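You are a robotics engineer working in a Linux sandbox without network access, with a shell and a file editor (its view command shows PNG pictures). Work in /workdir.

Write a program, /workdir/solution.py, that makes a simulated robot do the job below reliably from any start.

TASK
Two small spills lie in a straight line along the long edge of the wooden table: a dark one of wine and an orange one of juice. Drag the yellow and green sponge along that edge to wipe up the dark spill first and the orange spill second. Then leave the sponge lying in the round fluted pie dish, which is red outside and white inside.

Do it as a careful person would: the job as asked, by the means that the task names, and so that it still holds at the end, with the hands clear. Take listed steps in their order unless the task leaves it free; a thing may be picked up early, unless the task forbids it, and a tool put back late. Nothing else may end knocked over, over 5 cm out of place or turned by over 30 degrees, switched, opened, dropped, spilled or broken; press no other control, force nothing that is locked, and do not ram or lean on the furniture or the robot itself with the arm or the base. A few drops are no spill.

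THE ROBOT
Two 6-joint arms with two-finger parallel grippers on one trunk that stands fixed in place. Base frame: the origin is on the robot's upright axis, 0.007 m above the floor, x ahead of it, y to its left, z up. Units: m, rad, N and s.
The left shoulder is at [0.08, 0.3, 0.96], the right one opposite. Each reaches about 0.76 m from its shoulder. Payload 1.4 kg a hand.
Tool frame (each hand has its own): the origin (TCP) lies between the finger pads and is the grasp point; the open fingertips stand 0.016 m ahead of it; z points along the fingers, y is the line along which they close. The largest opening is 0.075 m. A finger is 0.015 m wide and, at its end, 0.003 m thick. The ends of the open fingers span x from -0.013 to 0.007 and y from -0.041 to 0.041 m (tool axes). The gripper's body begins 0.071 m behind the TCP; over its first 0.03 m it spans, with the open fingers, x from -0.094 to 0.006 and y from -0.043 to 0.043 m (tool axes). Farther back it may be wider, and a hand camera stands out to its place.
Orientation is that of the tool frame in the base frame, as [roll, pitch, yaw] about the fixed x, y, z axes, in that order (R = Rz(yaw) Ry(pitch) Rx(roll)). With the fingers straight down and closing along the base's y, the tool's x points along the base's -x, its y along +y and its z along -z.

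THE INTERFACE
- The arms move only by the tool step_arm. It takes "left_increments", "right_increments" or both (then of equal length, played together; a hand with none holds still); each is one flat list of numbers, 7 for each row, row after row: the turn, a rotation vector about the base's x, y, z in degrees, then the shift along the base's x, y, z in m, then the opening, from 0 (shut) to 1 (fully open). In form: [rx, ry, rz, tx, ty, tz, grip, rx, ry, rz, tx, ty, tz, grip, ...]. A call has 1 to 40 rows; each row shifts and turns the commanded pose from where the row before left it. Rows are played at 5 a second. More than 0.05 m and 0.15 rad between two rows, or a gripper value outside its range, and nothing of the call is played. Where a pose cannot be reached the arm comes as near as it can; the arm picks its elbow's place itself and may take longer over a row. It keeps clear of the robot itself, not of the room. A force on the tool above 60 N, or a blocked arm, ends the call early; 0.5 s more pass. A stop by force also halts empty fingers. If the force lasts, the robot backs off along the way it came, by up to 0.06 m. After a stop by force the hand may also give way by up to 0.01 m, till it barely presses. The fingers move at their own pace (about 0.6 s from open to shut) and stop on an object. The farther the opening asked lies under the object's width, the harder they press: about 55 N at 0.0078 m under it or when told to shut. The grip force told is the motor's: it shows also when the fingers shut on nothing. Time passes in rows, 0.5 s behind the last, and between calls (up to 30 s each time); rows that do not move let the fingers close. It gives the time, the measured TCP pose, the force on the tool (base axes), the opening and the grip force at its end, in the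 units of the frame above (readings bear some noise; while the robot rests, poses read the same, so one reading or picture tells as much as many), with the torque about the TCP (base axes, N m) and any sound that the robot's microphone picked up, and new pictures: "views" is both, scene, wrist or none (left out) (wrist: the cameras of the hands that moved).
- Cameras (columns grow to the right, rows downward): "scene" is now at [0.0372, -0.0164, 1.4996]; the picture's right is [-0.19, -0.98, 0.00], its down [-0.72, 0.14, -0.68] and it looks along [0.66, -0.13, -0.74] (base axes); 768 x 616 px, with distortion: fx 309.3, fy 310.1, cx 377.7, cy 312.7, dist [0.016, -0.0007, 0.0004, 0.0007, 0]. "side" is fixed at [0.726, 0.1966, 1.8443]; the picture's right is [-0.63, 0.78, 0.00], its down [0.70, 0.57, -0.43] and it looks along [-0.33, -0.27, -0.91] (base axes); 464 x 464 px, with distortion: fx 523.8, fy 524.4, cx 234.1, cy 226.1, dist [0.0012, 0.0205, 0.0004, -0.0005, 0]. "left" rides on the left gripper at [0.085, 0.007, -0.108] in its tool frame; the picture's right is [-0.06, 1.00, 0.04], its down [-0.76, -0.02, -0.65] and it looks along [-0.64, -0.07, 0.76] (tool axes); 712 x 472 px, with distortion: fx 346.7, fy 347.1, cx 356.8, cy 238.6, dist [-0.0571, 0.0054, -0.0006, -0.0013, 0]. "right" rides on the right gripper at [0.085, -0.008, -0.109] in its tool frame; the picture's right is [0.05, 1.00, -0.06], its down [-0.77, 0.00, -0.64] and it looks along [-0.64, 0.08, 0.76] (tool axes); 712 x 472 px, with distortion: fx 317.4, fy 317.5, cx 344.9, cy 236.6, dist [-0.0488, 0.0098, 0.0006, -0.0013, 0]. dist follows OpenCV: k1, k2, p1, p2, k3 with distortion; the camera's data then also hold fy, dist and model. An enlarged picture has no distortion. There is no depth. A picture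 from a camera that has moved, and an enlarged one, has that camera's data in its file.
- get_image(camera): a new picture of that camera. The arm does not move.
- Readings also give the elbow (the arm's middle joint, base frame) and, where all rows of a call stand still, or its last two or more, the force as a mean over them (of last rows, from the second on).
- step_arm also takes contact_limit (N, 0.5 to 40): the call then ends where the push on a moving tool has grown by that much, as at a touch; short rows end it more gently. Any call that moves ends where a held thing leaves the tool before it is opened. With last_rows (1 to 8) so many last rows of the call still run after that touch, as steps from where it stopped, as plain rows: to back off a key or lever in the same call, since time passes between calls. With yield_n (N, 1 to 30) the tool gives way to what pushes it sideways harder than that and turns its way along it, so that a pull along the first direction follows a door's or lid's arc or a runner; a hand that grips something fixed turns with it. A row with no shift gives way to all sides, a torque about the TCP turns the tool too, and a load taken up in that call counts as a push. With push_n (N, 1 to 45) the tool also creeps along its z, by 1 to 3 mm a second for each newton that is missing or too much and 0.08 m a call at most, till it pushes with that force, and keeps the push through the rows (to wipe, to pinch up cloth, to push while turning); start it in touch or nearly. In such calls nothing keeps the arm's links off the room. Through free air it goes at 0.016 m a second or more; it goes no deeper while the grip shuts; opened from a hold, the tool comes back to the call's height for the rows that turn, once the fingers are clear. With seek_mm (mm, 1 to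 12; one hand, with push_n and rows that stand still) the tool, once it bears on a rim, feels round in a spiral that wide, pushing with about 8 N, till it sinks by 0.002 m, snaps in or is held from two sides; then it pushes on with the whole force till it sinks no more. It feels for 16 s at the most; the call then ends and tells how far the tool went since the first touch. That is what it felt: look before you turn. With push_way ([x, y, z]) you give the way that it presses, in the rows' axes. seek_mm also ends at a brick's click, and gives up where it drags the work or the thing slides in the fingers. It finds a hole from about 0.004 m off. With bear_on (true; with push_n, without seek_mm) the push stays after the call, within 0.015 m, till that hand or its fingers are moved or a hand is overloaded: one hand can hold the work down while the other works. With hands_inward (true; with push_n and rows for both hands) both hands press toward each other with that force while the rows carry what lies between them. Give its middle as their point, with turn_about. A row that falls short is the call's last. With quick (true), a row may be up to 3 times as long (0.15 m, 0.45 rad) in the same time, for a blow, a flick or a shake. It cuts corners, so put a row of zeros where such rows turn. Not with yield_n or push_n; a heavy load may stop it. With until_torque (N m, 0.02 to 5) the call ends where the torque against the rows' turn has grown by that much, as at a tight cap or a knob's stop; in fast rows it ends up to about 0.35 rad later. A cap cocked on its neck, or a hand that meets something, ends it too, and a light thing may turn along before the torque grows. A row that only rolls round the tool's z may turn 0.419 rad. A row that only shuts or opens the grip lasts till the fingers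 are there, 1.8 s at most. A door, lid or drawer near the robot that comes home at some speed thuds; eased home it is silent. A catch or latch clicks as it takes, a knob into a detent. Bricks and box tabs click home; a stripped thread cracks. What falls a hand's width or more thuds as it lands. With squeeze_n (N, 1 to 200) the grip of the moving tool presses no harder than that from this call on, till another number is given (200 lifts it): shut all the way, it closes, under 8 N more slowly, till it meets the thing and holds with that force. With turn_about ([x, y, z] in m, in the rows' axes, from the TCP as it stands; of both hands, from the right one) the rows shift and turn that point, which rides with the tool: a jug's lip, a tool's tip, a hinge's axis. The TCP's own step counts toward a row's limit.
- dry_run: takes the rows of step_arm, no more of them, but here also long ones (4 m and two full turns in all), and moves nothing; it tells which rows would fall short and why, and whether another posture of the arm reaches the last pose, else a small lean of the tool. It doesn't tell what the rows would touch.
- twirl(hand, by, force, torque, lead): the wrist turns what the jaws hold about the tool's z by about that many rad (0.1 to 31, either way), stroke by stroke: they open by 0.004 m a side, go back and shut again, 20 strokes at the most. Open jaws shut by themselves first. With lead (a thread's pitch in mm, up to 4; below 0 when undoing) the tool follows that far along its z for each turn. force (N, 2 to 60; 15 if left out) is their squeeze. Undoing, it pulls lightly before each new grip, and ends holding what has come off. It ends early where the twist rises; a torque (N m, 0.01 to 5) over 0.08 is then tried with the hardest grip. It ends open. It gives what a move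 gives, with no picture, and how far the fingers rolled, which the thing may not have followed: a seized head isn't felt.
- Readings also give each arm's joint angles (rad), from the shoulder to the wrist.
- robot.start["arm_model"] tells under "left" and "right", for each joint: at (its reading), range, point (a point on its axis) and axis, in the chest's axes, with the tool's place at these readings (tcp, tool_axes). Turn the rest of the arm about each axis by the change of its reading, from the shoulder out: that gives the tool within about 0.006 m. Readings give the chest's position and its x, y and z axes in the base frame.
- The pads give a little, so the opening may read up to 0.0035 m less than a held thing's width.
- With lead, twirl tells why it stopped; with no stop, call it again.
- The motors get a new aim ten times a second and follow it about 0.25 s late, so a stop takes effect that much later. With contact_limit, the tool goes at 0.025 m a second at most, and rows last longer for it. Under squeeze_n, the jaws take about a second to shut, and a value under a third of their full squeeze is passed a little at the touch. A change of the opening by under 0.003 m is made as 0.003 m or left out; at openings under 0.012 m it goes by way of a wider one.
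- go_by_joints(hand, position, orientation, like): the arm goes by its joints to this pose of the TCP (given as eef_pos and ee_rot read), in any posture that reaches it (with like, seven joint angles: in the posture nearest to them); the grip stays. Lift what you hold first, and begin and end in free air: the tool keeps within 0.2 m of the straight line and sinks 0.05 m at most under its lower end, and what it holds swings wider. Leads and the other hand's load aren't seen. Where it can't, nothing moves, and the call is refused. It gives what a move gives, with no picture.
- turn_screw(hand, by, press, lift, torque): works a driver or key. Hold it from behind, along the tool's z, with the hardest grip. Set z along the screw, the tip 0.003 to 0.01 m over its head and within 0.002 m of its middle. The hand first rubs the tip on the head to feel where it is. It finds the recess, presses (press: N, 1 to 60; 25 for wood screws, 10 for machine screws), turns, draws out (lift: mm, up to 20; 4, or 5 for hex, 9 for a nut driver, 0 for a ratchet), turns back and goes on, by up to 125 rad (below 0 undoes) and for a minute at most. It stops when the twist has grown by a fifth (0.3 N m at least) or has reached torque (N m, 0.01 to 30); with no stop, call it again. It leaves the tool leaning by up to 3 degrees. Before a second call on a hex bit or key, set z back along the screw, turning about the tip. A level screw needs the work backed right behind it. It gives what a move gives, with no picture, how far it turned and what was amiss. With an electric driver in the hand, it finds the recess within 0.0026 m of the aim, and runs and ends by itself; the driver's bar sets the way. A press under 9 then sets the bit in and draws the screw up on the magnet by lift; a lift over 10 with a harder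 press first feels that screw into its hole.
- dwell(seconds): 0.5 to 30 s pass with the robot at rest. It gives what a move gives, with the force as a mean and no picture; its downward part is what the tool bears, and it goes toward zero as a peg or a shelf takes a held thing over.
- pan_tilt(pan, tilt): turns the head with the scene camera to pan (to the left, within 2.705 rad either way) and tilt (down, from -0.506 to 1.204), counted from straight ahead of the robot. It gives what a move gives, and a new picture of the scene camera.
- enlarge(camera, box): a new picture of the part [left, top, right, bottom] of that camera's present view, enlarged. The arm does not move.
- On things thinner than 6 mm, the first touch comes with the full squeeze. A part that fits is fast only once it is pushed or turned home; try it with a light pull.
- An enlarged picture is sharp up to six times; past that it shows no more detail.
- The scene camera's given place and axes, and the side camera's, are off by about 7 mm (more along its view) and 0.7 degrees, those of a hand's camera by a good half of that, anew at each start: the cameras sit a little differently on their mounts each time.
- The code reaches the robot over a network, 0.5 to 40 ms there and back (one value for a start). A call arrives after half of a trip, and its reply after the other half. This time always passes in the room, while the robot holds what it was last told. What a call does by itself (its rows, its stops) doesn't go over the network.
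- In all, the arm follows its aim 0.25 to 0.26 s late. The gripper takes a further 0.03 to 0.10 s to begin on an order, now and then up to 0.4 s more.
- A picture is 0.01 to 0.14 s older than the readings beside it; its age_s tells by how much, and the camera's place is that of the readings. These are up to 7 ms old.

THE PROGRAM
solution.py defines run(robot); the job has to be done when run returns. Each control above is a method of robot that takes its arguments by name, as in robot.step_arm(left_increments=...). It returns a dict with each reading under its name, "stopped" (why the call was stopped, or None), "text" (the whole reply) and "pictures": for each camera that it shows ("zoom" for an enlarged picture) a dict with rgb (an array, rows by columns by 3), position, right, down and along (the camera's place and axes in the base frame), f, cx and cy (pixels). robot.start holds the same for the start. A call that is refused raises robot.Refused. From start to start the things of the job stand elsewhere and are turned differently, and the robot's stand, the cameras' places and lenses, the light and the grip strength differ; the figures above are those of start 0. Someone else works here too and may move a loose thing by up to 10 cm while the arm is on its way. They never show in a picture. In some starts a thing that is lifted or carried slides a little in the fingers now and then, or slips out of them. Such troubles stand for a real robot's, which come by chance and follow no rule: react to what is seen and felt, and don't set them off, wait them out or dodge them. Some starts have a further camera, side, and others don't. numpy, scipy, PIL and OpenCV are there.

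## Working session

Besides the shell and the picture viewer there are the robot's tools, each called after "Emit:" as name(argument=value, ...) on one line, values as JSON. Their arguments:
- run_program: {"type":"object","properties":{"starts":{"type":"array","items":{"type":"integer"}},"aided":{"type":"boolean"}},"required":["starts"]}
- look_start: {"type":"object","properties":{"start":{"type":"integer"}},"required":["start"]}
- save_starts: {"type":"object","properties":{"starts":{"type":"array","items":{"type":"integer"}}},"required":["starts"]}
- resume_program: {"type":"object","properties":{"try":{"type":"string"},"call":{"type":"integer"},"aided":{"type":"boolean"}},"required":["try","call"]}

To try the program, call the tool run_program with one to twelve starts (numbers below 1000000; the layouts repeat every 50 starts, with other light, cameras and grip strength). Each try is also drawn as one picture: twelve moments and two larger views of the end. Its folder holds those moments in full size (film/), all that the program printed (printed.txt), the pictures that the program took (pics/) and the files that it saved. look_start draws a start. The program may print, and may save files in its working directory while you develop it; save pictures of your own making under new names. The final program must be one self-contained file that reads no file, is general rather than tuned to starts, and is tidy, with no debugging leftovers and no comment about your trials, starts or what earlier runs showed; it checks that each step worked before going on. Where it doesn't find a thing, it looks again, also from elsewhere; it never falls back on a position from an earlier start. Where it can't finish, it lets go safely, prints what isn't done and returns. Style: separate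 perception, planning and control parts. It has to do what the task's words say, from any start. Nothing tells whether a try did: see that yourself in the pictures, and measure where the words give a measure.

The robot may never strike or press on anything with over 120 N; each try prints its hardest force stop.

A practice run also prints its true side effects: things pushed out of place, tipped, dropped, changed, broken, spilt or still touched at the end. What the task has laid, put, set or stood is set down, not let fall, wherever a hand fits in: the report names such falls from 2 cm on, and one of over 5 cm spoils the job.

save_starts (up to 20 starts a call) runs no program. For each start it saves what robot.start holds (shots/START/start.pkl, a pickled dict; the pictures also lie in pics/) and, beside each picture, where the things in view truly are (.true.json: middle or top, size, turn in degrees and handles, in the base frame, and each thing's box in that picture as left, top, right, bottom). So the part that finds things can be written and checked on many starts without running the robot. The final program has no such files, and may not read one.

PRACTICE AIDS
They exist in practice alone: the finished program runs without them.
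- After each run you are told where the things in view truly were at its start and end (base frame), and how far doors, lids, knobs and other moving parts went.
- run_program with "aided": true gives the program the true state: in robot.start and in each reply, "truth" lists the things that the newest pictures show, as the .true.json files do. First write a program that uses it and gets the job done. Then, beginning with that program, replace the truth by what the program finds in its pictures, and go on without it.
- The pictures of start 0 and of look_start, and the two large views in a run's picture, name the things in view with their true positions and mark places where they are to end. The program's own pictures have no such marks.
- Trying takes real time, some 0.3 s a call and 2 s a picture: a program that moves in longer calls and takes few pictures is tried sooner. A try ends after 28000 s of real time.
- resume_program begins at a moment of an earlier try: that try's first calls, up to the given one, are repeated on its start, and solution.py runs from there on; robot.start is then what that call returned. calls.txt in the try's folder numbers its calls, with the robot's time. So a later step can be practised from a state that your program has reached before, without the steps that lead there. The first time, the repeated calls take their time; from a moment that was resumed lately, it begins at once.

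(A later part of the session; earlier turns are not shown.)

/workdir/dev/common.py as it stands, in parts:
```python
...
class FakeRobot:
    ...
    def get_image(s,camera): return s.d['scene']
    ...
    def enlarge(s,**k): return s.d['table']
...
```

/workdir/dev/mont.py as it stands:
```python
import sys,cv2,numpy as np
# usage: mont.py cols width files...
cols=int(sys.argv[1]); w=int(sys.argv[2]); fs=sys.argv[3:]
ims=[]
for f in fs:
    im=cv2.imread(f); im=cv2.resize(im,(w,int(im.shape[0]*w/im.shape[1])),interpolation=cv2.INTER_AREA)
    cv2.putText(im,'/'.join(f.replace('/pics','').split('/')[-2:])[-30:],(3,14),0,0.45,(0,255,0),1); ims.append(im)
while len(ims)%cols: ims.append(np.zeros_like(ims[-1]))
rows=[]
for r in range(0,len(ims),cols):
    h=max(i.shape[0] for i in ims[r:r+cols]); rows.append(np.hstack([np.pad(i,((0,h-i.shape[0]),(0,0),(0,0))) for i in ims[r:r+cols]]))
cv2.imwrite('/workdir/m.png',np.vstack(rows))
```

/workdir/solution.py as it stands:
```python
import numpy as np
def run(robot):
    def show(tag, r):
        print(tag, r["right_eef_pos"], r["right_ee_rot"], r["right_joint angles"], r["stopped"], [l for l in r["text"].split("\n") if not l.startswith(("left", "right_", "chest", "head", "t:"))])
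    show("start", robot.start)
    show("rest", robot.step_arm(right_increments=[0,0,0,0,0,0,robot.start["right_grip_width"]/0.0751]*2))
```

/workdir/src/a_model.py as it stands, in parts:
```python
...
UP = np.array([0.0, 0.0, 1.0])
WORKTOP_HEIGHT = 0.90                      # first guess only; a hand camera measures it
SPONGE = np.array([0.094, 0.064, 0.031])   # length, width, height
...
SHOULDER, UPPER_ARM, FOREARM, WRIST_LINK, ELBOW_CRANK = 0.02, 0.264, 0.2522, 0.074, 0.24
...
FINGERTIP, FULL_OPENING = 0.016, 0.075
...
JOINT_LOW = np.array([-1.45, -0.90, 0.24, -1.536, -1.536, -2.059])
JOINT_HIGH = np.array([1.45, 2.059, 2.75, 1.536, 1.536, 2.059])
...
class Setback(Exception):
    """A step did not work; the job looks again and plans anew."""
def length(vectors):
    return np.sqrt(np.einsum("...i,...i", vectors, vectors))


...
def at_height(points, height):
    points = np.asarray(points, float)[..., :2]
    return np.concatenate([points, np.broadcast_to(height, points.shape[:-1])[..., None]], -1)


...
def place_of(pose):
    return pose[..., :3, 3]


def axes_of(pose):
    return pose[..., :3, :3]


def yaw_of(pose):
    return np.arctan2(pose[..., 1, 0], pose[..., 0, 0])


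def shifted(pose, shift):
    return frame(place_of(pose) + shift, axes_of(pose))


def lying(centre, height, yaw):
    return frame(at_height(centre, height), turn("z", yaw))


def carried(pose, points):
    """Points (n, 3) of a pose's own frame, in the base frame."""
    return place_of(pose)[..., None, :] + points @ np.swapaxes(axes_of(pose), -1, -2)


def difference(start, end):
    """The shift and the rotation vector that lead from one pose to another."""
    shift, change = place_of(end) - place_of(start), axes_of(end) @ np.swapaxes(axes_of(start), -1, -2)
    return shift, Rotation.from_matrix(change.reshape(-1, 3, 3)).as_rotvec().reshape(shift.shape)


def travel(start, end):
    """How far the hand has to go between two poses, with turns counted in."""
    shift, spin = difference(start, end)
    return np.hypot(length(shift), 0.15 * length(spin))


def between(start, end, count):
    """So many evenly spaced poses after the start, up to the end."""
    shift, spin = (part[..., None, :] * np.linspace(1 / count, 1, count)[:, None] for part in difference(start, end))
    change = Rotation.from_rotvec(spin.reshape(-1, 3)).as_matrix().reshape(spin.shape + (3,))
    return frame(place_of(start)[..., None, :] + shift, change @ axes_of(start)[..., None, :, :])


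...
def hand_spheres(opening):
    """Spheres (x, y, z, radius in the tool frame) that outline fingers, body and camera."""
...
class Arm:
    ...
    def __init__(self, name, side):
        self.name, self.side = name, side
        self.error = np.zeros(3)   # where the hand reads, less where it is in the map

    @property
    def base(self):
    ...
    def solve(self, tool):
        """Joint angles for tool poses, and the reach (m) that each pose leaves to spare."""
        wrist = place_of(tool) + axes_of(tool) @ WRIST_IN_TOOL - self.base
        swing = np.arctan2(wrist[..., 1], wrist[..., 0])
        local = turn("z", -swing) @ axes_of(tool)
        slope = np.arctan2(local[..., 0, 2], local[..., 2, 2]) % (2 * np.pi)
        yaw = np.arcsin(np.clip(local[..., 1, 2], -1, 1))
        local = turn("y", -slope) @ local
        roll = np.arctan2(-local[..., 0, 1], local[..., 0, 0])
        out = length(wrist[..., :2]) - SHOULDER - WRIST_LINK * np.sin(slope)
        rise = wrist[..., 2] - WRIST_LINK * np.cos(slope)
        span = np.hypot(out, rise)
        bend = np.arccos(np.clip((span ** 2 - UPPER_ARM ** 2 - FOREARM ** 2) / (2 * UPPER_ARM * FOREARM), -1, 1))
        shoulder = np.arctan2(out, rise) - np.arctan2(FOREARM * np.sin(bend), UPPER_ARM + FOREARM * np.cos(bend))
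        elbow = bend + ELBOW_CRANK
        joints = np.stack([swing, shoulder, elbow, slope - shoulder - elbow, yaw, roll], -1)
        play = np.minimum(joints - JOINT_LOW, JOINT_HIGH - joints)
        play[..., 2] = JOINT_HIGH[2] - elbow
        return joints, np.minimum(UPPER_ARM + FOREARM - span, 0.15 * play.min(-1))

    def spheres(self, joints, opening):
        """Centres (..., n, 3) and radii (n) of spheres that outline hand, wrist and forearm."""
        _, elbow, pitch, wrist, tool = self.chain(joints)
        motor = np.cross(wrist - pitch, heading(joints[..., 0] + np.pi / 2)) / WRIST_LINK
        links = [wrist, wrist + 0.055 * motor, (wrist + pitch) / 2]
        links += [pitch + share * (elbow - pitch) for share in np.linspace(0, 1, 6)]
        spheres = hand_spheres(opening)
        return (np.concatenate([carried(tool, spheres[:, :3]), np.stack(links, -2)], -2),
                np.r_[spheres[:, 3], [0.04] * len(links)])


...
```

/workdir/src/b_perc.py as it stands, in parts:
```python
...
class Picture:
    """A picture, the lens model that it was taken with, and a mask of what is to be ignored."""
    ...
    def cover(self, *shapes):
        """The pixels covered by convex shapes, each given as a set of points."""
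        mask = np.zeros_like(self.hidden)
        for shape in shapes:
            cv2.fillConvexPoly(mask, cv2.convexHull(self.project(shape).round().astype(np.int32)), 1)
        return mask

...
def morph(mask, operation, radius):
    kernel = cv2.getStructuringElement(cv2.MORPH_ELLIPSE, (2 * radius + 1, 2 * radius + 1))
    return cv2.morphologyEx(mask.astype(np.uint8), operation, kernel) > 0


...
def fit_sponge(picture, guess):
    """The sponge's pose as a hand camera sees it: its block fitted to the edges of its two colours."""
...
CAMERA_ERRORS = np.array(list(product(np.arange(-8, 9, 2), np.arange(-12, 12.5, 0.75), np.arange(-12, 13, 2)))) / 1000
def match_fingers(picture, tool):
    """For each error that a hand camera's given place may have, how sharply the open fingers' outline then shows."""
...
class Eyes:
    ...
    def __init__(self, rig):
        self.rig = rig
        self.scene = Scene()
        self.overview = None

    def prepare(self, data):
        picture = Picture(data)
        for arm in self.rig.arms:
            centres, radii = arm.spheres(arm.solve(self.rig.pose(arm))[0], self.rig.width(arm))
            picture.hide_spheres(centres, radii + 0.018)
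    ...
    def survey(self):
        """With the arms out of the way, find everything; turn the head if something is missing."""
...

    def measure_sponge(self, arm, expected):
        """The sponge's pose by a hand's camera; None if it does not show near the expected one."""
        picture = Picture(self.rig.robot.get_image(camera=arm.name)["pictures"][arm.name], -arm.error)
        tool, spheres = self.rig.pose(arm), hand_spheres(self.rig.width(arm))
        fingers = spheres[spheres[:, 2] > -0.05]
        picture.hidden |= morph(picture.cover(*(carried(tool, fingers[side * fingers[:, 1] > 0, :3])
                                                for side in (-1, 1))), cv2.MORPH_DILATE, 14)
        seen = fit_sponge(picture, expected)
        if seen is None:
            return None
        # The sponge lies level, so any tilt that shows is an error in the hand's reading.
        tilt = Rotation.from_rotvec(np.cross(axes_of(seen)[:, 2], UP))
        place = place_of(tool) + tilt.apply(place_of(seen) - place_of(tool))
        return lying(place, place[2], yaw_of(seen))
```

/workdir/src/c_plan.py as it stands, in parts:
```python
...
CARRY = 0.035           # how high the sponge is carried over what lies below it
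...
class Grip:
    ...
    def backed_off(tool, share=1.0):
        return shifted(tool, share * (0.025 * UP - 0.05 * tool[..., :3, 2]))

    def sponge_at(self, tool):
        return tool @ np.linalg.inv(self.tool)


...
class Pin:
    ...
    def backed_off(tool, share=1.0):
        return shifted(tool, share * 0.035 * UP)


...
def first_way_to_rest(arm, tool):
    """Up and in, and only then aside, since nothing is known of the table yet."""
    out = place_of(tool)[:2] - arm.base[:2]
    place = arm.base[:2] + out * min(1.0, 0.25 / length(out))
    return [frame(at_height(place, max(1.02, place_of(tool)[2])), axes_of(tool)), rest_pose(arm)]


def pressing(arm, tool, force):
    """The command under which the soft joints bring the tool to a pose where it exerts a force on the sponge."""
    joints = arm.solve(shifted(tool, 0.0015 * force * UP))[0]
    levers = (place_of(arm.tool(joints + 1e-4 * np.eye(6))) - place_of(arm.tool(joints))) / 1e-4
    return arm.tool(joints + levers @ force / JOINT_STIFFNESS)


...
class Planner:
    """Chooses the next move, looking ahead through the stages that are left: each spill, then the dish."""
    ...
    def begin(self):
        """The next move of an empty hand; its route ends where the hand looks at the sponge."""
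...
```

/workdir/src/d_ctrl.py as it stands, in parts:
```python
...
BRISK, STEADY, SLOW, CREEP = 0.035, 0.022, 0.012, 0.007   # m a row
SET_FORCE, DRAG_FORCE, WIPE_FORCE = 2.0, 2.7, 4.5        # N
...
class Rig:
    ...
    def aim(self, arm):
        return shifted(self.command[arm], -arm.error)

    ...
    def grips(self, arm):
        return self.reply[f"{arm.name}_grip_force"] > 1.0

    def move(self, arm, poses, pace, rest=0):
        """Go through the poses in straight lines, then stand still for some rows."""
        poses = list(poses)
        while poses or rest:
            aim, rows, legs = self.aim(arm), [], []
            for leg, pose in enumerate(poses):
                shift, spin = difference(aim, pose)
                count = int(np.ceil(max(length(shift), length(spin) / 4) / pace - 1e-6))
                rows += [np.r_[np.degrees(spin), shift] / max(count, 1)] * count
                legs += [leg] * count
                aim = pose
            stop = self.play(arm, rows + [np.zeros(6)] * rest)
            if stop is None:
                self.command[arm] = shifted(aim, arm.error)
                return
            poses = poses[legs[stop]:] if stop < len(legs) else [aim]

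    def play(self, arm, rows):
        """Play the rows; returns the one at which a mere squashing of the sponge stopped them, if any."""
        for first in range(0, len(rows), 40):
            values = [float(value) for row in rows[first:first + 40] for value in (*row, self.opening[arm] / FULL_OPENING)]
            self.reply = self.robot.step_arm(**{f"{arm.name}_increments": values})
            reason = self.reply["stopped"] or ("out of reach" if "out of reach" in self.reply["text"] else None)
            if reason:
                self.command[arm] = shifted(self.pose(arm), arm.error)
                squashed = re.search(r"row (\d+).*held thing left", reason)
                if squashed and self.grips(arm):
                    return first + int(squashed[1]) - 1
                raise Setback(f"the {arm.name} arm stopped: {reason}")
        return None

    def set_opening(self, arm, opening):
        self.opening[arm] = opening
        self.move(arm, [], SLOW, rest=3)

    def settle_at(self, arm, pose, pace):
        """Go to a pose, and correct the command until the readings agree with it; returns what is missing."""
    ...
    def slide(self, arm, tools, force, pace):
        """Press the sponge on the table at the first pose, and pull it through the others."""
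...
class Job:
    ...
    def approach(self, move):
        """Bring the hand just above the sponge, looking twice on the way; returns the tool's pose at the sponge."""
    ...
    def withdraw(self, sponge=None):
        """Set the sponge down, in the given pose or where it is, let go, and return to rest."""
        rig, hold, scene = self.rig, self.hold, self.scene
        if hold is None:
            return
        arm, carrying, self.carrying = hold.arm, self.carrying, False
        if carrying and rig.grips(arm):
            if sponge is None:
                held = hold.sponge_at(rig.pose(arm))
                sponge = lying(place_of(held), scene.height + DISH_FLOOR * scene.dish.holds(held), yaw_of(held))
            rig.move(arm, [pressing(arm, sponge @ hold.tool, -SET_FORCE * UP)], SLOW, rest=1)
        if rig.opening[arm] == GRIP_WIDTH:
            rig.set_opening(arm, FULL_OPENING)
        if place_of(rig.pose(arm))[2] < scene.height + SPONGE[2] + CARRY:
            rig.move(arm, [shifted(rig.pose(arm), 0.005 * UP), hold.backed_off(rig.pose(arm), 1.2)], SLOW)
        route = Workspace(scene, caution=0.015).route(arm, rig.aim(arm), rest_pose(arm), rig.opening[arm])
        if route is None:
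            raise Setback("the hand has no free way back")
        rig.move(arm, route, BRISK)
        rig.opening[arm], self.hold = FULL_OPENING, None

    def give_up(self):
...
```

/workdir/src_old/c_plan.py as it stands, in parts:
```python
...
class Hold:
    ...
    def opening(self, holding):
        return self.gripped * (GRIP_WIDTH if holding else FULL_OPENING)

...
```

```bash
cd /workdir && python - <<'E'
def sub(path, pairs):
    s=open(path).read()
    for a,b in pairs:
        assert s.count(a)==1,(path,a,s.count(a))
        s=s.replace(a,b)
    open(path,'w').write(s)
open('dev/sub.py','w').write('''def sub(path, *pairs):
    path='/workdir/src/'+{'a':'a_model.py','b':'b_perc.py','c':'c_plan.py','d':'d_ctrl.py'}[path] if len(path)==1 else path
    s=open(path).read()
    for a,b in zip(pairs[::2],pairs[1::2]):
        assert s.count(a)==1,(path,a,s.count(a))
        s=s.replace(a,b)
    open(path,'w').write(s)
def cut(path, start, end, new):
    path='/workdir/src/'+{'a':'a_model.py','b':'b_perc.py','c':'c_plan.py','d':'d_ctrl.py'}[path] if len(path)==1 else path
    s=open(path).read(); assert s.count(start)==1,(start,s.count(start))
    i=s.index(start); j=s.index(end,i+1) if end else len(s)
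    open(path,'w').write(s[:i]+new+s[j:])
''')
E
cd dev && python - <<'E'
from sub import *
sub('a','''WORKTOP_HEIGHT = 0.90                      # first guess only; a hand camera measures it''',
'''WORKTOP_HEIGHT = 0.90                      # in the map; each hand's camera measures the true height''',
'''        self.error = np.zeros(3)   # where the hand reads, less where it is in the map
''','''        self.error = np.zeros(3)   # where the hand reads, less where it is in the map
        self.calibrated = False
''',
'''        bend = np.arccos(np.clip((span ** 2 - UPPER_ARM ** 2 - FOREARM ** 2) / (2 * UPPER_ARM * FOREARM), -1, 1))''',
'''        bend = np.arccos(np.clip((span ** 2 - UPPER_ARM ** 2 - FOREARM ** 2) / (2 * UPPER_ARM * FOREARM), -1, 0.975))''',
'''    def spheres(self, joints, opening):''','''    def within_reach(self, tool):
        return self.tool(np.clip(self.solve(tool)[0], JOINT_LOW + 0.01, JOINT_HIGH - 0.01))

    def spheres(self, joints, opening):''')
cut('d','    def move(self, arm, poses','    def set_opening','''    def move(self, arm, poses, pace, rest=0):
        """Go through the poses in straight lines, then stand still for some rows."""
        for _ in range(8):
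            aims = [self.aim(arm)]
            for pose in poses:
                shift, spin = difference(aims[-1], pose)
                count = int(max(length(shift), length(spin) / 4) / pace + 0.99)
                aims.extend(between(aims[-1], pose, count) if count else [])
            poses = self.play(arm, arm.within_reach(np.array(aims + aims[-1:] * rest))[1:])
            if not len(poses):
                return
        raise Setback(f"the {arm.name} arm keeps stopping")

    def play(self, arm, aims):
        """Play a row for each aim; returns those that are left if a mere squashing of the sponge stops the arm."""
        for first in range(0, len(aims), 40):
            part = np.r_[[self.aim(arm)], aims[first:first + 40]]
            shifts, spins = difference(part[:-1], part[1:])
            rows = np.c_[np.degrees(spins), shifts, np.full(len(shifts), self.opening[arm] / FULL_OPENING)]
            self.reply = self.robot.step_arm(**{f"{arm.name}_increments": rows.ravel().tolist()})
            reason = self.reply["stopped"] or ("out of reach" if "out of reach" in self.reply["text"] else None)
            self.command[arm] = shifted(self.pose(arm) if reason else part[-1], arm.error)
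            if reason:
                squashed = re.search(r"row (\\d+).*held thing left", reason)
                if squashed and self.grips(arm):
                    return aims[first + int(squashed[1]) - 1:]
                raise Setback(f"the {arm.name} arm stopped: {reason}")
        return []

    def confirm_command(self, arm):
        """At rest the arm stands where it is told to, so a gap means that the command has been lost track of."""
        if travel(self.aim(arm), self.pose(arm)) > 0.01:
            self.command[arm] = shifted(self.pose(arm), arm.error)

''')
sub('d','''        rig.move(arm, route, BRISK)
        rig.opening[arm], self.hold''','''        rig.move(arm, route, BRISK)
        rig.confirm_command(arm)
        rig.opening[arm], self.hold''')
sub('b','''        self.overview = None

''','''        self.overview = None
        self.camera_odds = {arm: -0.002 * (length(CAMERA_ERRORS) / 0.004) ** 2 for arm in rig.arms}
        for arm in rig.arms:
            self.hand_view(arm)

''')
cut('b','    def measure_sponge',None,'''    def hand_view(self, arm):
        """A new picture from a hand's camera, whose place is corrected by where the fingers have shown so far."""
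        picture = Picture(self.rig.robot.get_image(camera=arm.name)["pictures"][arm.name], -arm.error)
        tool, width = self.rig.pose(arm), self.rig.width(arm)
        if width > FULL_OPENING - 0.002:
            self.camera_odds[arm] += match_fingers(picture, tool)
        picture.position -= axes_of(tool) @ CAMERA_ERRORS[self.camera_odds[arm].argmax()]
        fingers = [[centre for *centre, _ in hand_spheres(width) if centre[2] > -0.05 and side * centre[1] > 0] for side in (-1, 1)]
        picture.hidden |= morph(picture.cover(*carried(tool, np.array(fingers))), cv2.MORPH_DILATE, 14)
        return picture

    def measure_sponge(self, arm, expected):
        """The sponge's pose by a hand's camera; None if it does not show near the expected one."""
        tool, seen = self.rig.pose(arm), fit_sponge(self.hand_view(arm), expected)
        if seen is None:
            return None
        # How the sponge is turned is known, so any other turn that shows is an error in the hand's reading.
        place = place_of(tool) + axes_of(expected) @ axes_of(seen).T @ (place_of(seen) - place_of(tool))
        return lying(place, place[2], yaw_of(seen))
''')
E
cat exp0.py; cat > exp3.py <<'E'


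def run(robot):
    import sys
    np.set_printoptions(linewidth=200, suppress=True, precision=3)
    job = Job(robot); rig, eyes, scene = job.rig, job.eyes, job.scene
    for arm in rig.arms: rig.move(arm, first_way_to_rest(arm, rig.pose(arm)), BRISK)
    eyes.survey()
    move = Planner(scene, job.grips).begin()
    assert move.purpose == 'take'
    tool = job.approach(move); hold = move.hold; arm = hold.arm
    def truth():
        for cam in (arm.name, 'scene'):
            t = [s for s in robot.get_image(camera=cam)['truth'] if s['name'] == 'sponge']
            if t: return np.array(t[0]['centre'])
    z0 = truth()[2]
    home = hold.sponge_at(tool); sponge = home
    rnd = np.random.default_rng(int(abs(place_of(home)[0]) * 1e5))
    toward = at_height(scene.spills[0].area.centre, scene.height) - place_of(home); toward /= length(toward)
    n = 0
    for k in range(18):
        width = (0.036, 0.042, 0.048)[k % 3]; deep = (0, 0.004)[k // 3 % 2]
        tool = shifted(sponge @ hold.tool, -deep * UP)
        try:
            rig.settle_at(arm, hold.backed_off(tool, 0.45), SLOW)
            e0 = place_of(rig.pose(arm)) - place_of(rig.aim(arm))
            rig.settle_at(arm, tool, SLOW)
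            e1 = place_of(rig.pose(arm)) - place_of(rig.aim(arm))
            rig.set_opening(arm, width)
            tool = shifted(home @ hold.tool, -deep * UP)
            rig.move(arm, [shifted(tool, CARRY * UP)], SLOW)
            f0 = rig.reply[arm.name + '_grip_force']
            rig.slide(arm, [tool, shifted(tool, 0.04 * toward), tool], WIPE_FORCE, SLOW)
            rig.move(arm, [shifted(tool, CARRY * UP)], SLOW)
            f1 = rig.reply[arm.name + '_grip_force']
            rig.move(arm, [pressing(arm, tool, -SET_FORCE * UP)], SLOW, rest=1)
        except Setback as e:
            print('setback', e); f0 = f1 = 0
        rig.set_opening(arm, FULL_OPENING)
        down = rig.pose(arm)
        rig.move(arm, [shifted(down, 0.005 * UP), hold.backed_off(down, 0.75)], SLOW, rest=1)
        o = ''
        for tr in range(5):
            rise = truth()[2] - z0
            o += f' rise {rise*1000:.0f}'
            if rise < 0.004: break
            way = 'ABC'[n % 3]; n += 1; o += ' ' + way
            rig.move(arm, [shifted(down, -0.008 * UP)], SLOW, rest=1)
            if way == 'B':
                rig.move(arm, [shifted(down, s * axes_of(down)[:, 1] - 0.008 * UP) for s in (0.015, -0.015, 0)], SLOW)
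            if way == 'C':
                rig.set_opening(arm, 0.055); rig.set_opening(arm, FULL_OPENING)
            rig.move(arm, [hold.backed_off(down, 0.75)], SLOW, rest=1)
        print(width, deep, 'f', f0, f1, 'de', ((e1 - e0) * 1000).round(), o)
        seen = eyes.measure_sponge(arm, home)
        if seen is None: print('lost'); break
        sponge = lying(place_of(seen), scene.height, yaw_of(seen))
E
cd .. && cat src/*.py dev/exp3.py > solution.py
```

```text
np.set_printoptions(linewidth=200, suppress=True, precision=3)
def tsp(r):
    for s in r.get('truth', []):
        if s['name']=='sponge':
            c=np.array(s['corners']);e=[c[1]-c[0]+c[2]-c[3],c[2]-c[1]+c[3]-c[0]];L=[np.linalg.norm(x[:2]) for x in e];k=int(np.argmax(L))
            return np.array(s['centre']), np.degrees(np.arctan2(e[k][1],e[k][0]))%180, s['top_z']
    return np.zeros(3),0,0
```

Emit:
run_program(starts=[12,1,0,5], aided=true)

```text
start 12: the program ran to its end; ended at 336 s after 239 calls; force stops 0; side effects: sponge tipped; sponge was laid on the spill, not wiped over it; picture: runs/026_start12/film.png
truly, at the start (base frame, m): sponge middle [0.359, 0.1, 0.921]; pie dish middle [0.421, -0.162, 0.927], turned -12.0 degrees; wine glass middle [0.517, 0.204, 0.957], turned -53.0 degrees; wine glass middle [0.561, -0.434, 0.957], turned -96.0 degrees
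truly, at the end (base frame, m): sponge middle [0.351, 0.091, 0.937]; pie dish middle [0.421, -0.162, 0.927], turned -12.0 degrees; wine glass middle [0.517, 0.204, 0.957], turned -53.0 degrees; wine glass middle [0.561, -0.434, 0.957], turned -96.0 degrees
0.036 0 f 7.2 6.8 de [-1.  0. -0.]  rise 0
0.042 0 f 5.8 6.3 de [-1. -1.  4.]  rise 0
0.048 0 f 4.8 5.0 de [ 0. -2.  4.]  rise 0
0.036 0.004 f 7.5 7.6 de [ 0. -1.  3.]  rise 0
0.042 0.004 f 6.7 6.0 de [0. 0. 5.]  rise 0
0.048 0.004 f 5.7 4.9 de [ 1. -2.  2.]  rise 0
0.036 0 f 7.6 7.7 de [ 0. -2.  3.]  rise 0
0.042 0 f 6.1 5.9 de [-0. -2.  3.]  rise 0
0.048 0 f 4.3 4.6 de [-1. -2.  1.]  rise 0
0.036 0.004 f 7.8 8.5 de [-0.  0.  0.]  rise 0
0.042 0.004 f 7.7 7.0 de [-1. -2.  0.]  rise 0
0.048 0.004 f 5.7 5.5 de [-1. -1.  1.]  rise 0
0.036 0 f 8.0 7.3 de [-1. -2.  3.]  rise 0
0.042 0 f 6.3 6.6 de [-3. -2. -0.]  rise 0
0.048 0 f 0.1 0.2 de [-1. -2.  3.]  rise 16 A rise 16 B rise 16 C rise 16 A rise 16 B
lost

start 1: the program ran to its end; ended at 381 s after 259 calls; force stops 0; side effects: sponge was laid on the spill, not wiped over it; picture: runs/026_start1/film.png
truly, at the start (base frame, m): sponge middle [0.545, -0.092, 0.923]; pie dish middle [0.646, 0.168, 0.931], turned -70.0 degrees; wine glass middle [0.444, 0.395, 0.959], turned 83.0 degrees; wine glass middle [0.617, -0.205, 0.959], turned 110.0 degrees
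truly, at the end (base frame, m): sponge middle [0.538, -0.096, 0.923]; pie dish middle [0.646, 0.168, 0.931], turned -70.0 degrees; wine glass middle [0.617, -0.205, 0.959], turned 110.0 degrees; wine glass middle [0.444, 0.395, 0.959], turned 83.0 degrees
0.036 0 f 6.8 6.9 de [-3.  1. -6.]  rise 0
0.042 0 f 6.0 6.1 de [-5. -1. -6.]  rise 0
0.048 0 f 4.5 5.1 de [-3. -0. -6.]  rise 0
0.036 0.004 f 8.1 7.9 de [-3. -0. -6.]  rise 0
0.042 0.004 f 7.3 6.9 de [ 1.  1. -2.]  rise 0
0.048 0.004 f 5.3 5.5 de [-4. -1. -5.]  rise 0
0.036 0 f 7.2 6.5 de [-3. -1. -6.]  rise 0
0.042 0 f 6.6 5.9 de [-1.  0. -1.]  rise 0
0.048 0 f 5.6 5.7 de [-4. -1. -7.]  rise 0
0.036 0.004 f 7.9 8.3 de [-3. -1. -3.]  rise 0
0.042 0.004 f 6.8 6.2 de [-4.  0. -5.]  rise 0
0.048 0.004 f 5.3 5.8 de [-3.  0. -4.]  rise 0
0.036 0 f 7.3 7.4 de [-4.  0. -6.]  rise 0
0.042 0 f 5.5 5.1 de [-1.  2. -3.]  rise 0
0.048 0 f 4.7 4.8 de [-4.  1. -5.]  rise 0
0.036 0.004 f 8.6 8.6 de [2. 3. 6.]  rise 0
0.042 0.004 f 6.8 7.1 de [-2.  1. -6.]  rise 0
0.048 0.004 f 5.4 6.0 de [-1.  0. -4.]  rise 0

start 0: the program crashed; ended at 6 s after 6 calls; force stops 0; side effects: sponge was laid on the spill, not wiped over it; picture: runs/026_start0/film.png
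truly, at the start (base frame, m): sponge middle [0.485, -0.246, 0.909]; pie dish middle [0.677, 0.079, 0.914], turned 1.0 degrees; wine glass middle [0.582, 0.276, 0.945], turned 144.0 degrees; wine glass middle [0.603, -0.287, 0.945], turned 68.0 degrees
truly, at the end (base frame, m): sponge middle [0.485, -0.246, 0.909]; pie dish middle [0.677, 0.079, 0.914], turned 1.0 degrees
Traceback (most recent call last):
  File "solution.py", line 1417, in run
    assert move.purpose == 'take'
           ^^^^^^^^^^^^^^^^^^^^^^
AssertionError

start 5: the program ran to its end; ended at 399 s after 278 calls; force stops 0; side effects: sponge was laid on the spill, not wiped over it; picture: runs/026_start5/film.png
truly, at the start (base frame, m): sponge middle [0.597, -0.134, 0.926]; pie dish middle [0.654, 0.099, 0.932], turned -75.0 degrees; wine glass middle [0.484, 0.294, 0.962], turned 55.0 degrees; wine glass middle [0.619, -0.298, 0.962], turned 126.0 degrees
truly, at the end (base frame, m): sponge middle [0.597, -0.137, 0.926]; pie dish middle [0.654, 0.099, 0.932], turned -75.0 degrees; wine glass middle [0.619, -0.298, 0.962], turned 126.0 degrees; wine glass middle [0.484, 0.294, 0.962], turned 55.0 degrees
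0.036 0 f 7.7 8.1 de [ 2. -0.  2.]  rise 0
0.042 0 f 6.4 6.9 de [-1. -2. 12.]  rise 0
0.048 0 f 5.2 5.5 de [ 1. -0. 14.]  rise 0
0.036 0.004 f 8.2 8.5 de [-0.  0. 14.]  rise 0
0.042 0.004 f 6.8 7.4 de [1. 0. 6.]  rise 0
0.048 0.004 f 5.8 5.6 de [ 2.  1. 16.]  rise 0
0.036 0 f 7.3 7.6 de [ 2. -0. 13.]  rise 0
0.042 0 f 6.6 6.1 de [-1. -0.  6.]  rise 0
0.048 0 f 5.2 5.1 de [-1. -1. 10.]  rise 0
0.036 0.004 f 8.8 8.7 de [ 0.  1. 12.]  rise 0
0.042 0.004 f 6.8 6.7 de [ 1.  0. 15.]  rise 0
0.048 0.004 f 6.5 6.6 de [ 1. -2.  5.]  rise 0
0.036 0 f 6.8 6.7 de [ 1. -0. 17.]  rise 0
0.042 0 f 5.7 5.7 de [ 0.  1. 10.]  rise 0
0.048 0 f 5.5 5.5 de [-0. -1.  5.]  rise 0
0.036 0.004 f 8.5 9.1 de [-2. -1. 11.]  rise 0
0.042 0.004 f 6.6 7.0 de [ 0. -1. 12.]  rise 0
0.048 0.004 f 6.2 6.0 de [ 1.  2. 19.]  rise 0
```

```bash
cd /workdir && ls runs/026_start12/pics/*.png | tail -9; tail -42 runs/026_start12/calls.txt | head -20; python dev/mont.py 3 600 $(ls runs/026_start12/pics/*.png | tail -8 | head -3) runs/026_start12/film/{09,10,11}*
```

```text
runs/026_start12/pics/220_left.png
runs/026_start12/pics/237_left.png
runs/026_start12/pics/238_left.png
runs/026_start12/pics/255_left.png
runs/026_start12/pics/259_left.png
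runs/026_start12/pics/263_left.png
runs/026_start12/pics/268_left.png
runs/026_start12/pics/272_left.png
runs/026_start12/pics/276_left.png
198 281.5 s step_arm
199 282.8 s step_arm
200 284.3 s step_arm
201 286.1 s step_arm
202 288.2 s step_arm
203 288.2 s get_image
204 288.2 s get_image
205 289.6 s step_arm
206 290.5 s step_arm
207 291.4 s step_arm
208 292.3 s step_arm
209 293.8 s step_arm
210 294.8 s step_arm
211 295.7 s step_arm
212 296.6 s step_arm
213 297.9 s step_arm
214 299.0 s step_arm
215 304.6 s step_arm
216 305.9 s step_arm
217 307.4 s step_arm
```

View /workdir/m.png

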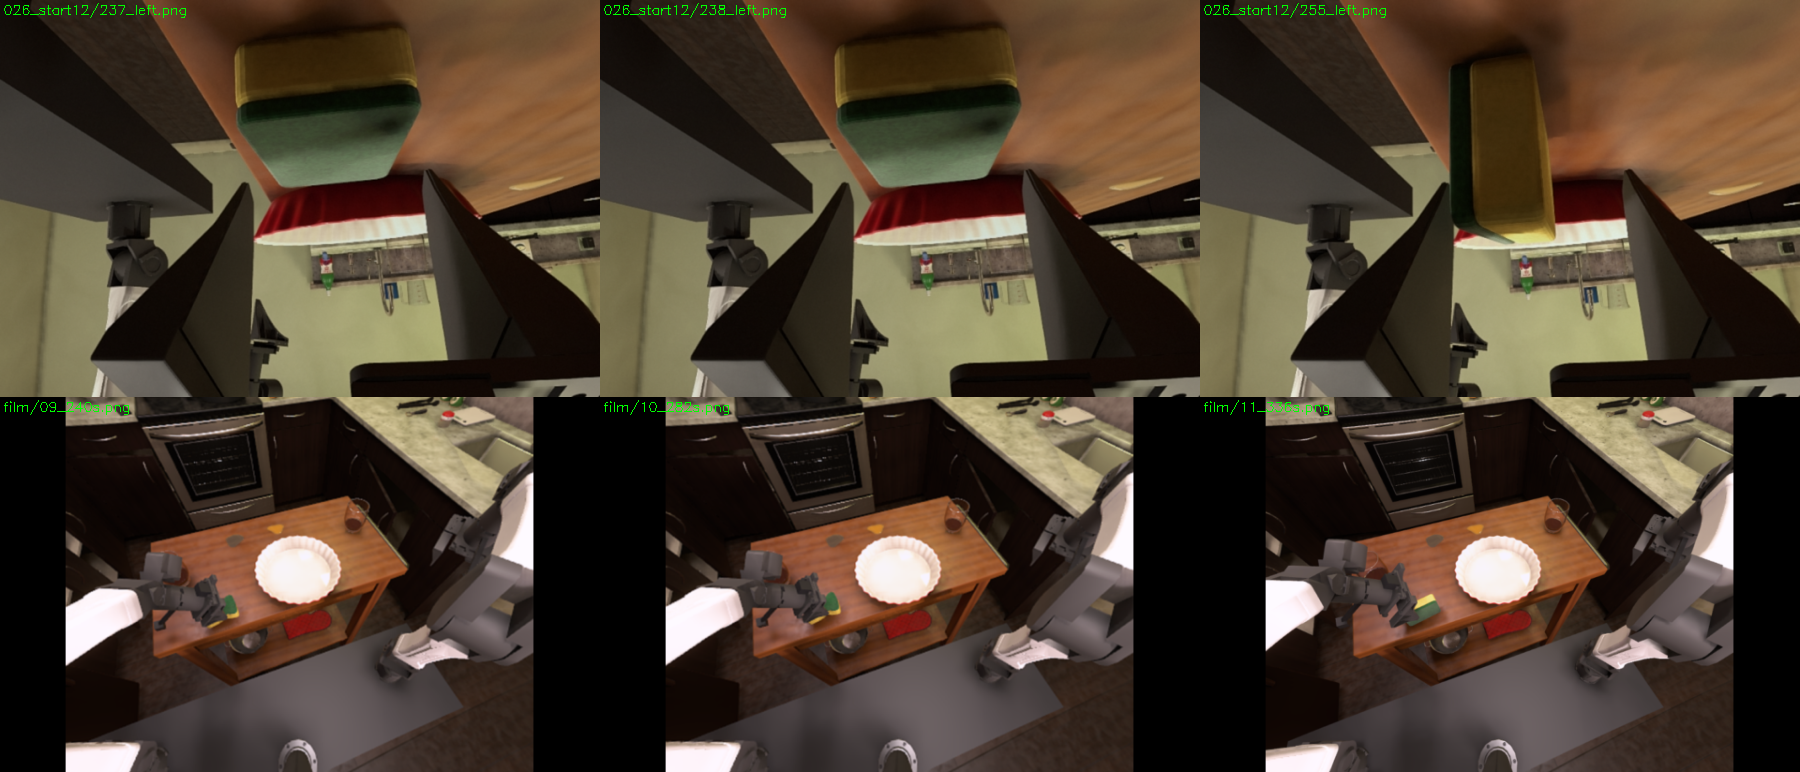

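```bash
cd /workdir && cat > solution.py <<'E'
def run(robot):
    def look():
        r = robot.get_image(camera="left")
        print([s for s in r["truth"] if s["name"]=="sponge"])
        robot.enlarge(camera="scene", box=[160,280,300,400])
    print(robot.start["left_eef_pos"], robot.start["left_ee_rot"], robot.start["left_force"])
    look()
    r = robot.step_arm(left_increments=[0,0,0,0,0,0,0.048/0.075]*3); print(r["left_grip_force"], r["stopped"])
    look()
    r = robot.step_arm(left_increments=[0,0,0,0,0,0.012,0.048/0.075]*3); print(r["left_grip_force"], r["stopped"])
    look()
E
```

```text
(no output)
```

Emit:
resume_program(try="026_start12", call=212, aided=true)

```text
start 12: the program ran to its end; ended at 299 s after 8 calls; force stops 0; side effects: sponge tipped; sponge is still touched; sponge was laid on the spill, not wiped over it; picture: runs/027_start12/film.png
truly, at the start (base frame, m): sponge middle [0.359, 0.1, 0.921]; pie dish middle [0.421, -0.162, 0.927], turned -12.0 degrees; wine glass middle [0.517, 0.204, 0.957], turned -53.0 degrees; wine glass middle [0.561, -0.434, 0.957], turned -96.0 degrees
truly, at the end (base frame, m): sponge middle [0.352, 0.091, 0.937]; pie dish middle [0.421, -0.162, 0.927], turned -12.0 degrees; wine glass middle [0.517, 0.204, 0.957], turned -53.0 degrees; wine glass middle [0.561, -0.434, 0.957], turned -96.0 degrees
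[0.362, 0.1013, 0.9204] [-3.138, 0.728, 1.698] [-1.6, -0.7, -1.5]
[{'name': 'sponge', 'centre': [0.349, 0.091, 0.937], 'corners': [[0.376, 0.05, 0.917], [0.351, 0.14, 0.919], [0.321, 0.132, 0.957], [0.347, 0.042, 0.956]], 'top_z': 0.97}]
0.1 None
[{'name': 'sponge', 'centre': [0.352, 0.091, 0.937], 'corners': [[0.376, 0.049, 0.917], [0.356, 0.14, 0.919], [0.327, 0.133, 0.957], [0.347, 0.042, 0.956]], 'top_z': 0.97}]
0.0 None
[{'name': 'sponge', 'centre': [0.352, 0.091, 0.937], 'corners': [[0.376, 0.049, 0.917], [0.356, 0.14, 0.919], [0.327, 0.133, 0.957], [0.347, 0.042, 0.956]], 'top_z': 0.97}]
```

```bash
cd /workdir && python dev/mont.py 3 600 runs/027_start12/pics/*left.png runs/027_start12/pics/*zoom.png
```

```text
(no output)
```

View /workdir/m.png

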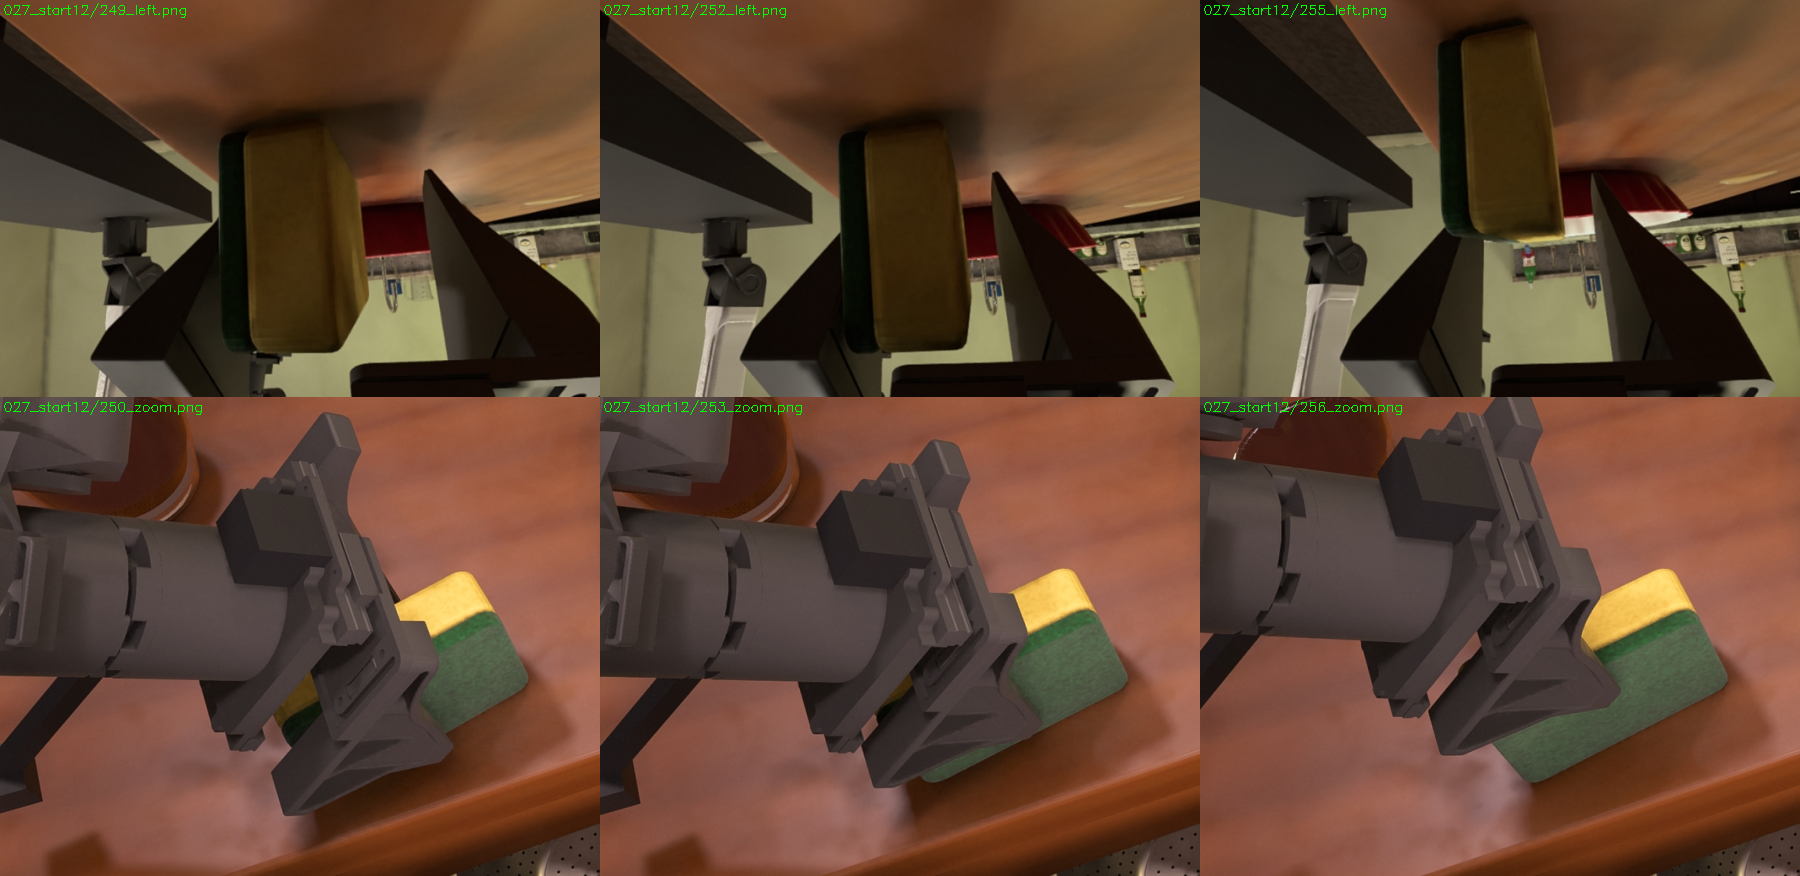

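```bash
cd /workdir && cat > solution.py <<'E'
def run(robot):
    def look(tag):
        r = robot.get_image(camera="left")
        print(tag, [(s["centre"], s["top_z"]) for s in r["truth"] if s["name"]=="sponge"])
    def go(dx, dy, dz, n, g=1):
        r = robot.step_arm(left_increments=[0,0,0,dx/n,dy/n,dz/n,g]*n); print("  ", r["left_eef_pos"], r["stopped"])
    go(0.04, 0, -0.082, 8); look("down")
    go(-0.04, 0, 0.082, 8); look("A up")
    go(0.04, 0, -0.082, 8); go(0,0,0,3,0.75); go(0,0,0,3); look("down, pinch")
    go(-0.04, 0, 0.082, 8); look("C up")
E
```

```text
(no output)
```

Emit:
resume_program(try="019_start12", call=21, aided=true)

```text
start 12: the program ran to its end; ended at 46 s after 10 calls; force stops 0; side effects: sponge was laid on the spill, not wiped over it; picture: runs/028_start12/film.png
truly, at the start (base frame, m): sponge middle [0.359, 0.1, 0.921]; pie dish middle [0.421, -0.162, 0.927], turned -12.0 degrees; wine glass middle [0.517, 0.204, 0.957], turned -53.0 degrees; wine glass middle [0.561, -0.434, 0.957], turned -96.0 degrees
truly, at the end (base frame, m): sponge middle [0.611, 0.088, 0.921]; pie dish middle [0.421, -0.162, 0.927], turned -12.0 degrees; wine glass middle [0.517, 0.204, 0.957], turned -53.0 degrees; wine glass middle [0.561, -0.434, 0.957], turned -96.0 degrees
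   [0.6147, 0.0929, 0.9234] None
down [([0.613, 0.083, 0.921], 0.937)]
   [0.5768, 0.095, 0.9868] None
A up [([0.61, 0.087, 0.921], 0.937)]
   [0.6113, 0.0936, 0.9193] None
   [0.6134, 0.0918, 0.9213] stopped in row 2 (left hand): the held thing left the tool; the commanded pose is now the measured one
   [0.6134, 0.092, 0.9213] None
down, pinch [([0.611, 0.088, 0.921], 0.937)]
   [0.5756, 0.0939, 0.9919] None
C up [([0.611, 0.088, 0.921], 0.937)]
```

```bash
cd /workdir && f=($(ls runs/019_start1/pics/*zoom.png)); echo ${f[@]}; python dev/mont.py 2 900 ${f[0]} ${f[5]} ${f[6]} ${f[8]}
```

```text
runs/019_start1/pics/005_zoom.png runs/019_start1/pics/008_zoom.png runs/019_start1/pics/029_zoom.png runs/019_start1/pics/037_zoom.png runs/019_start1/pics/040_zoom.png runs/019_start1/pics/061_zoom.png runs/019_start1/pics/068_zoom.png runs/019_start1/pics/071_zoom.png runs/019_start1/pics/077_zoom.png
```

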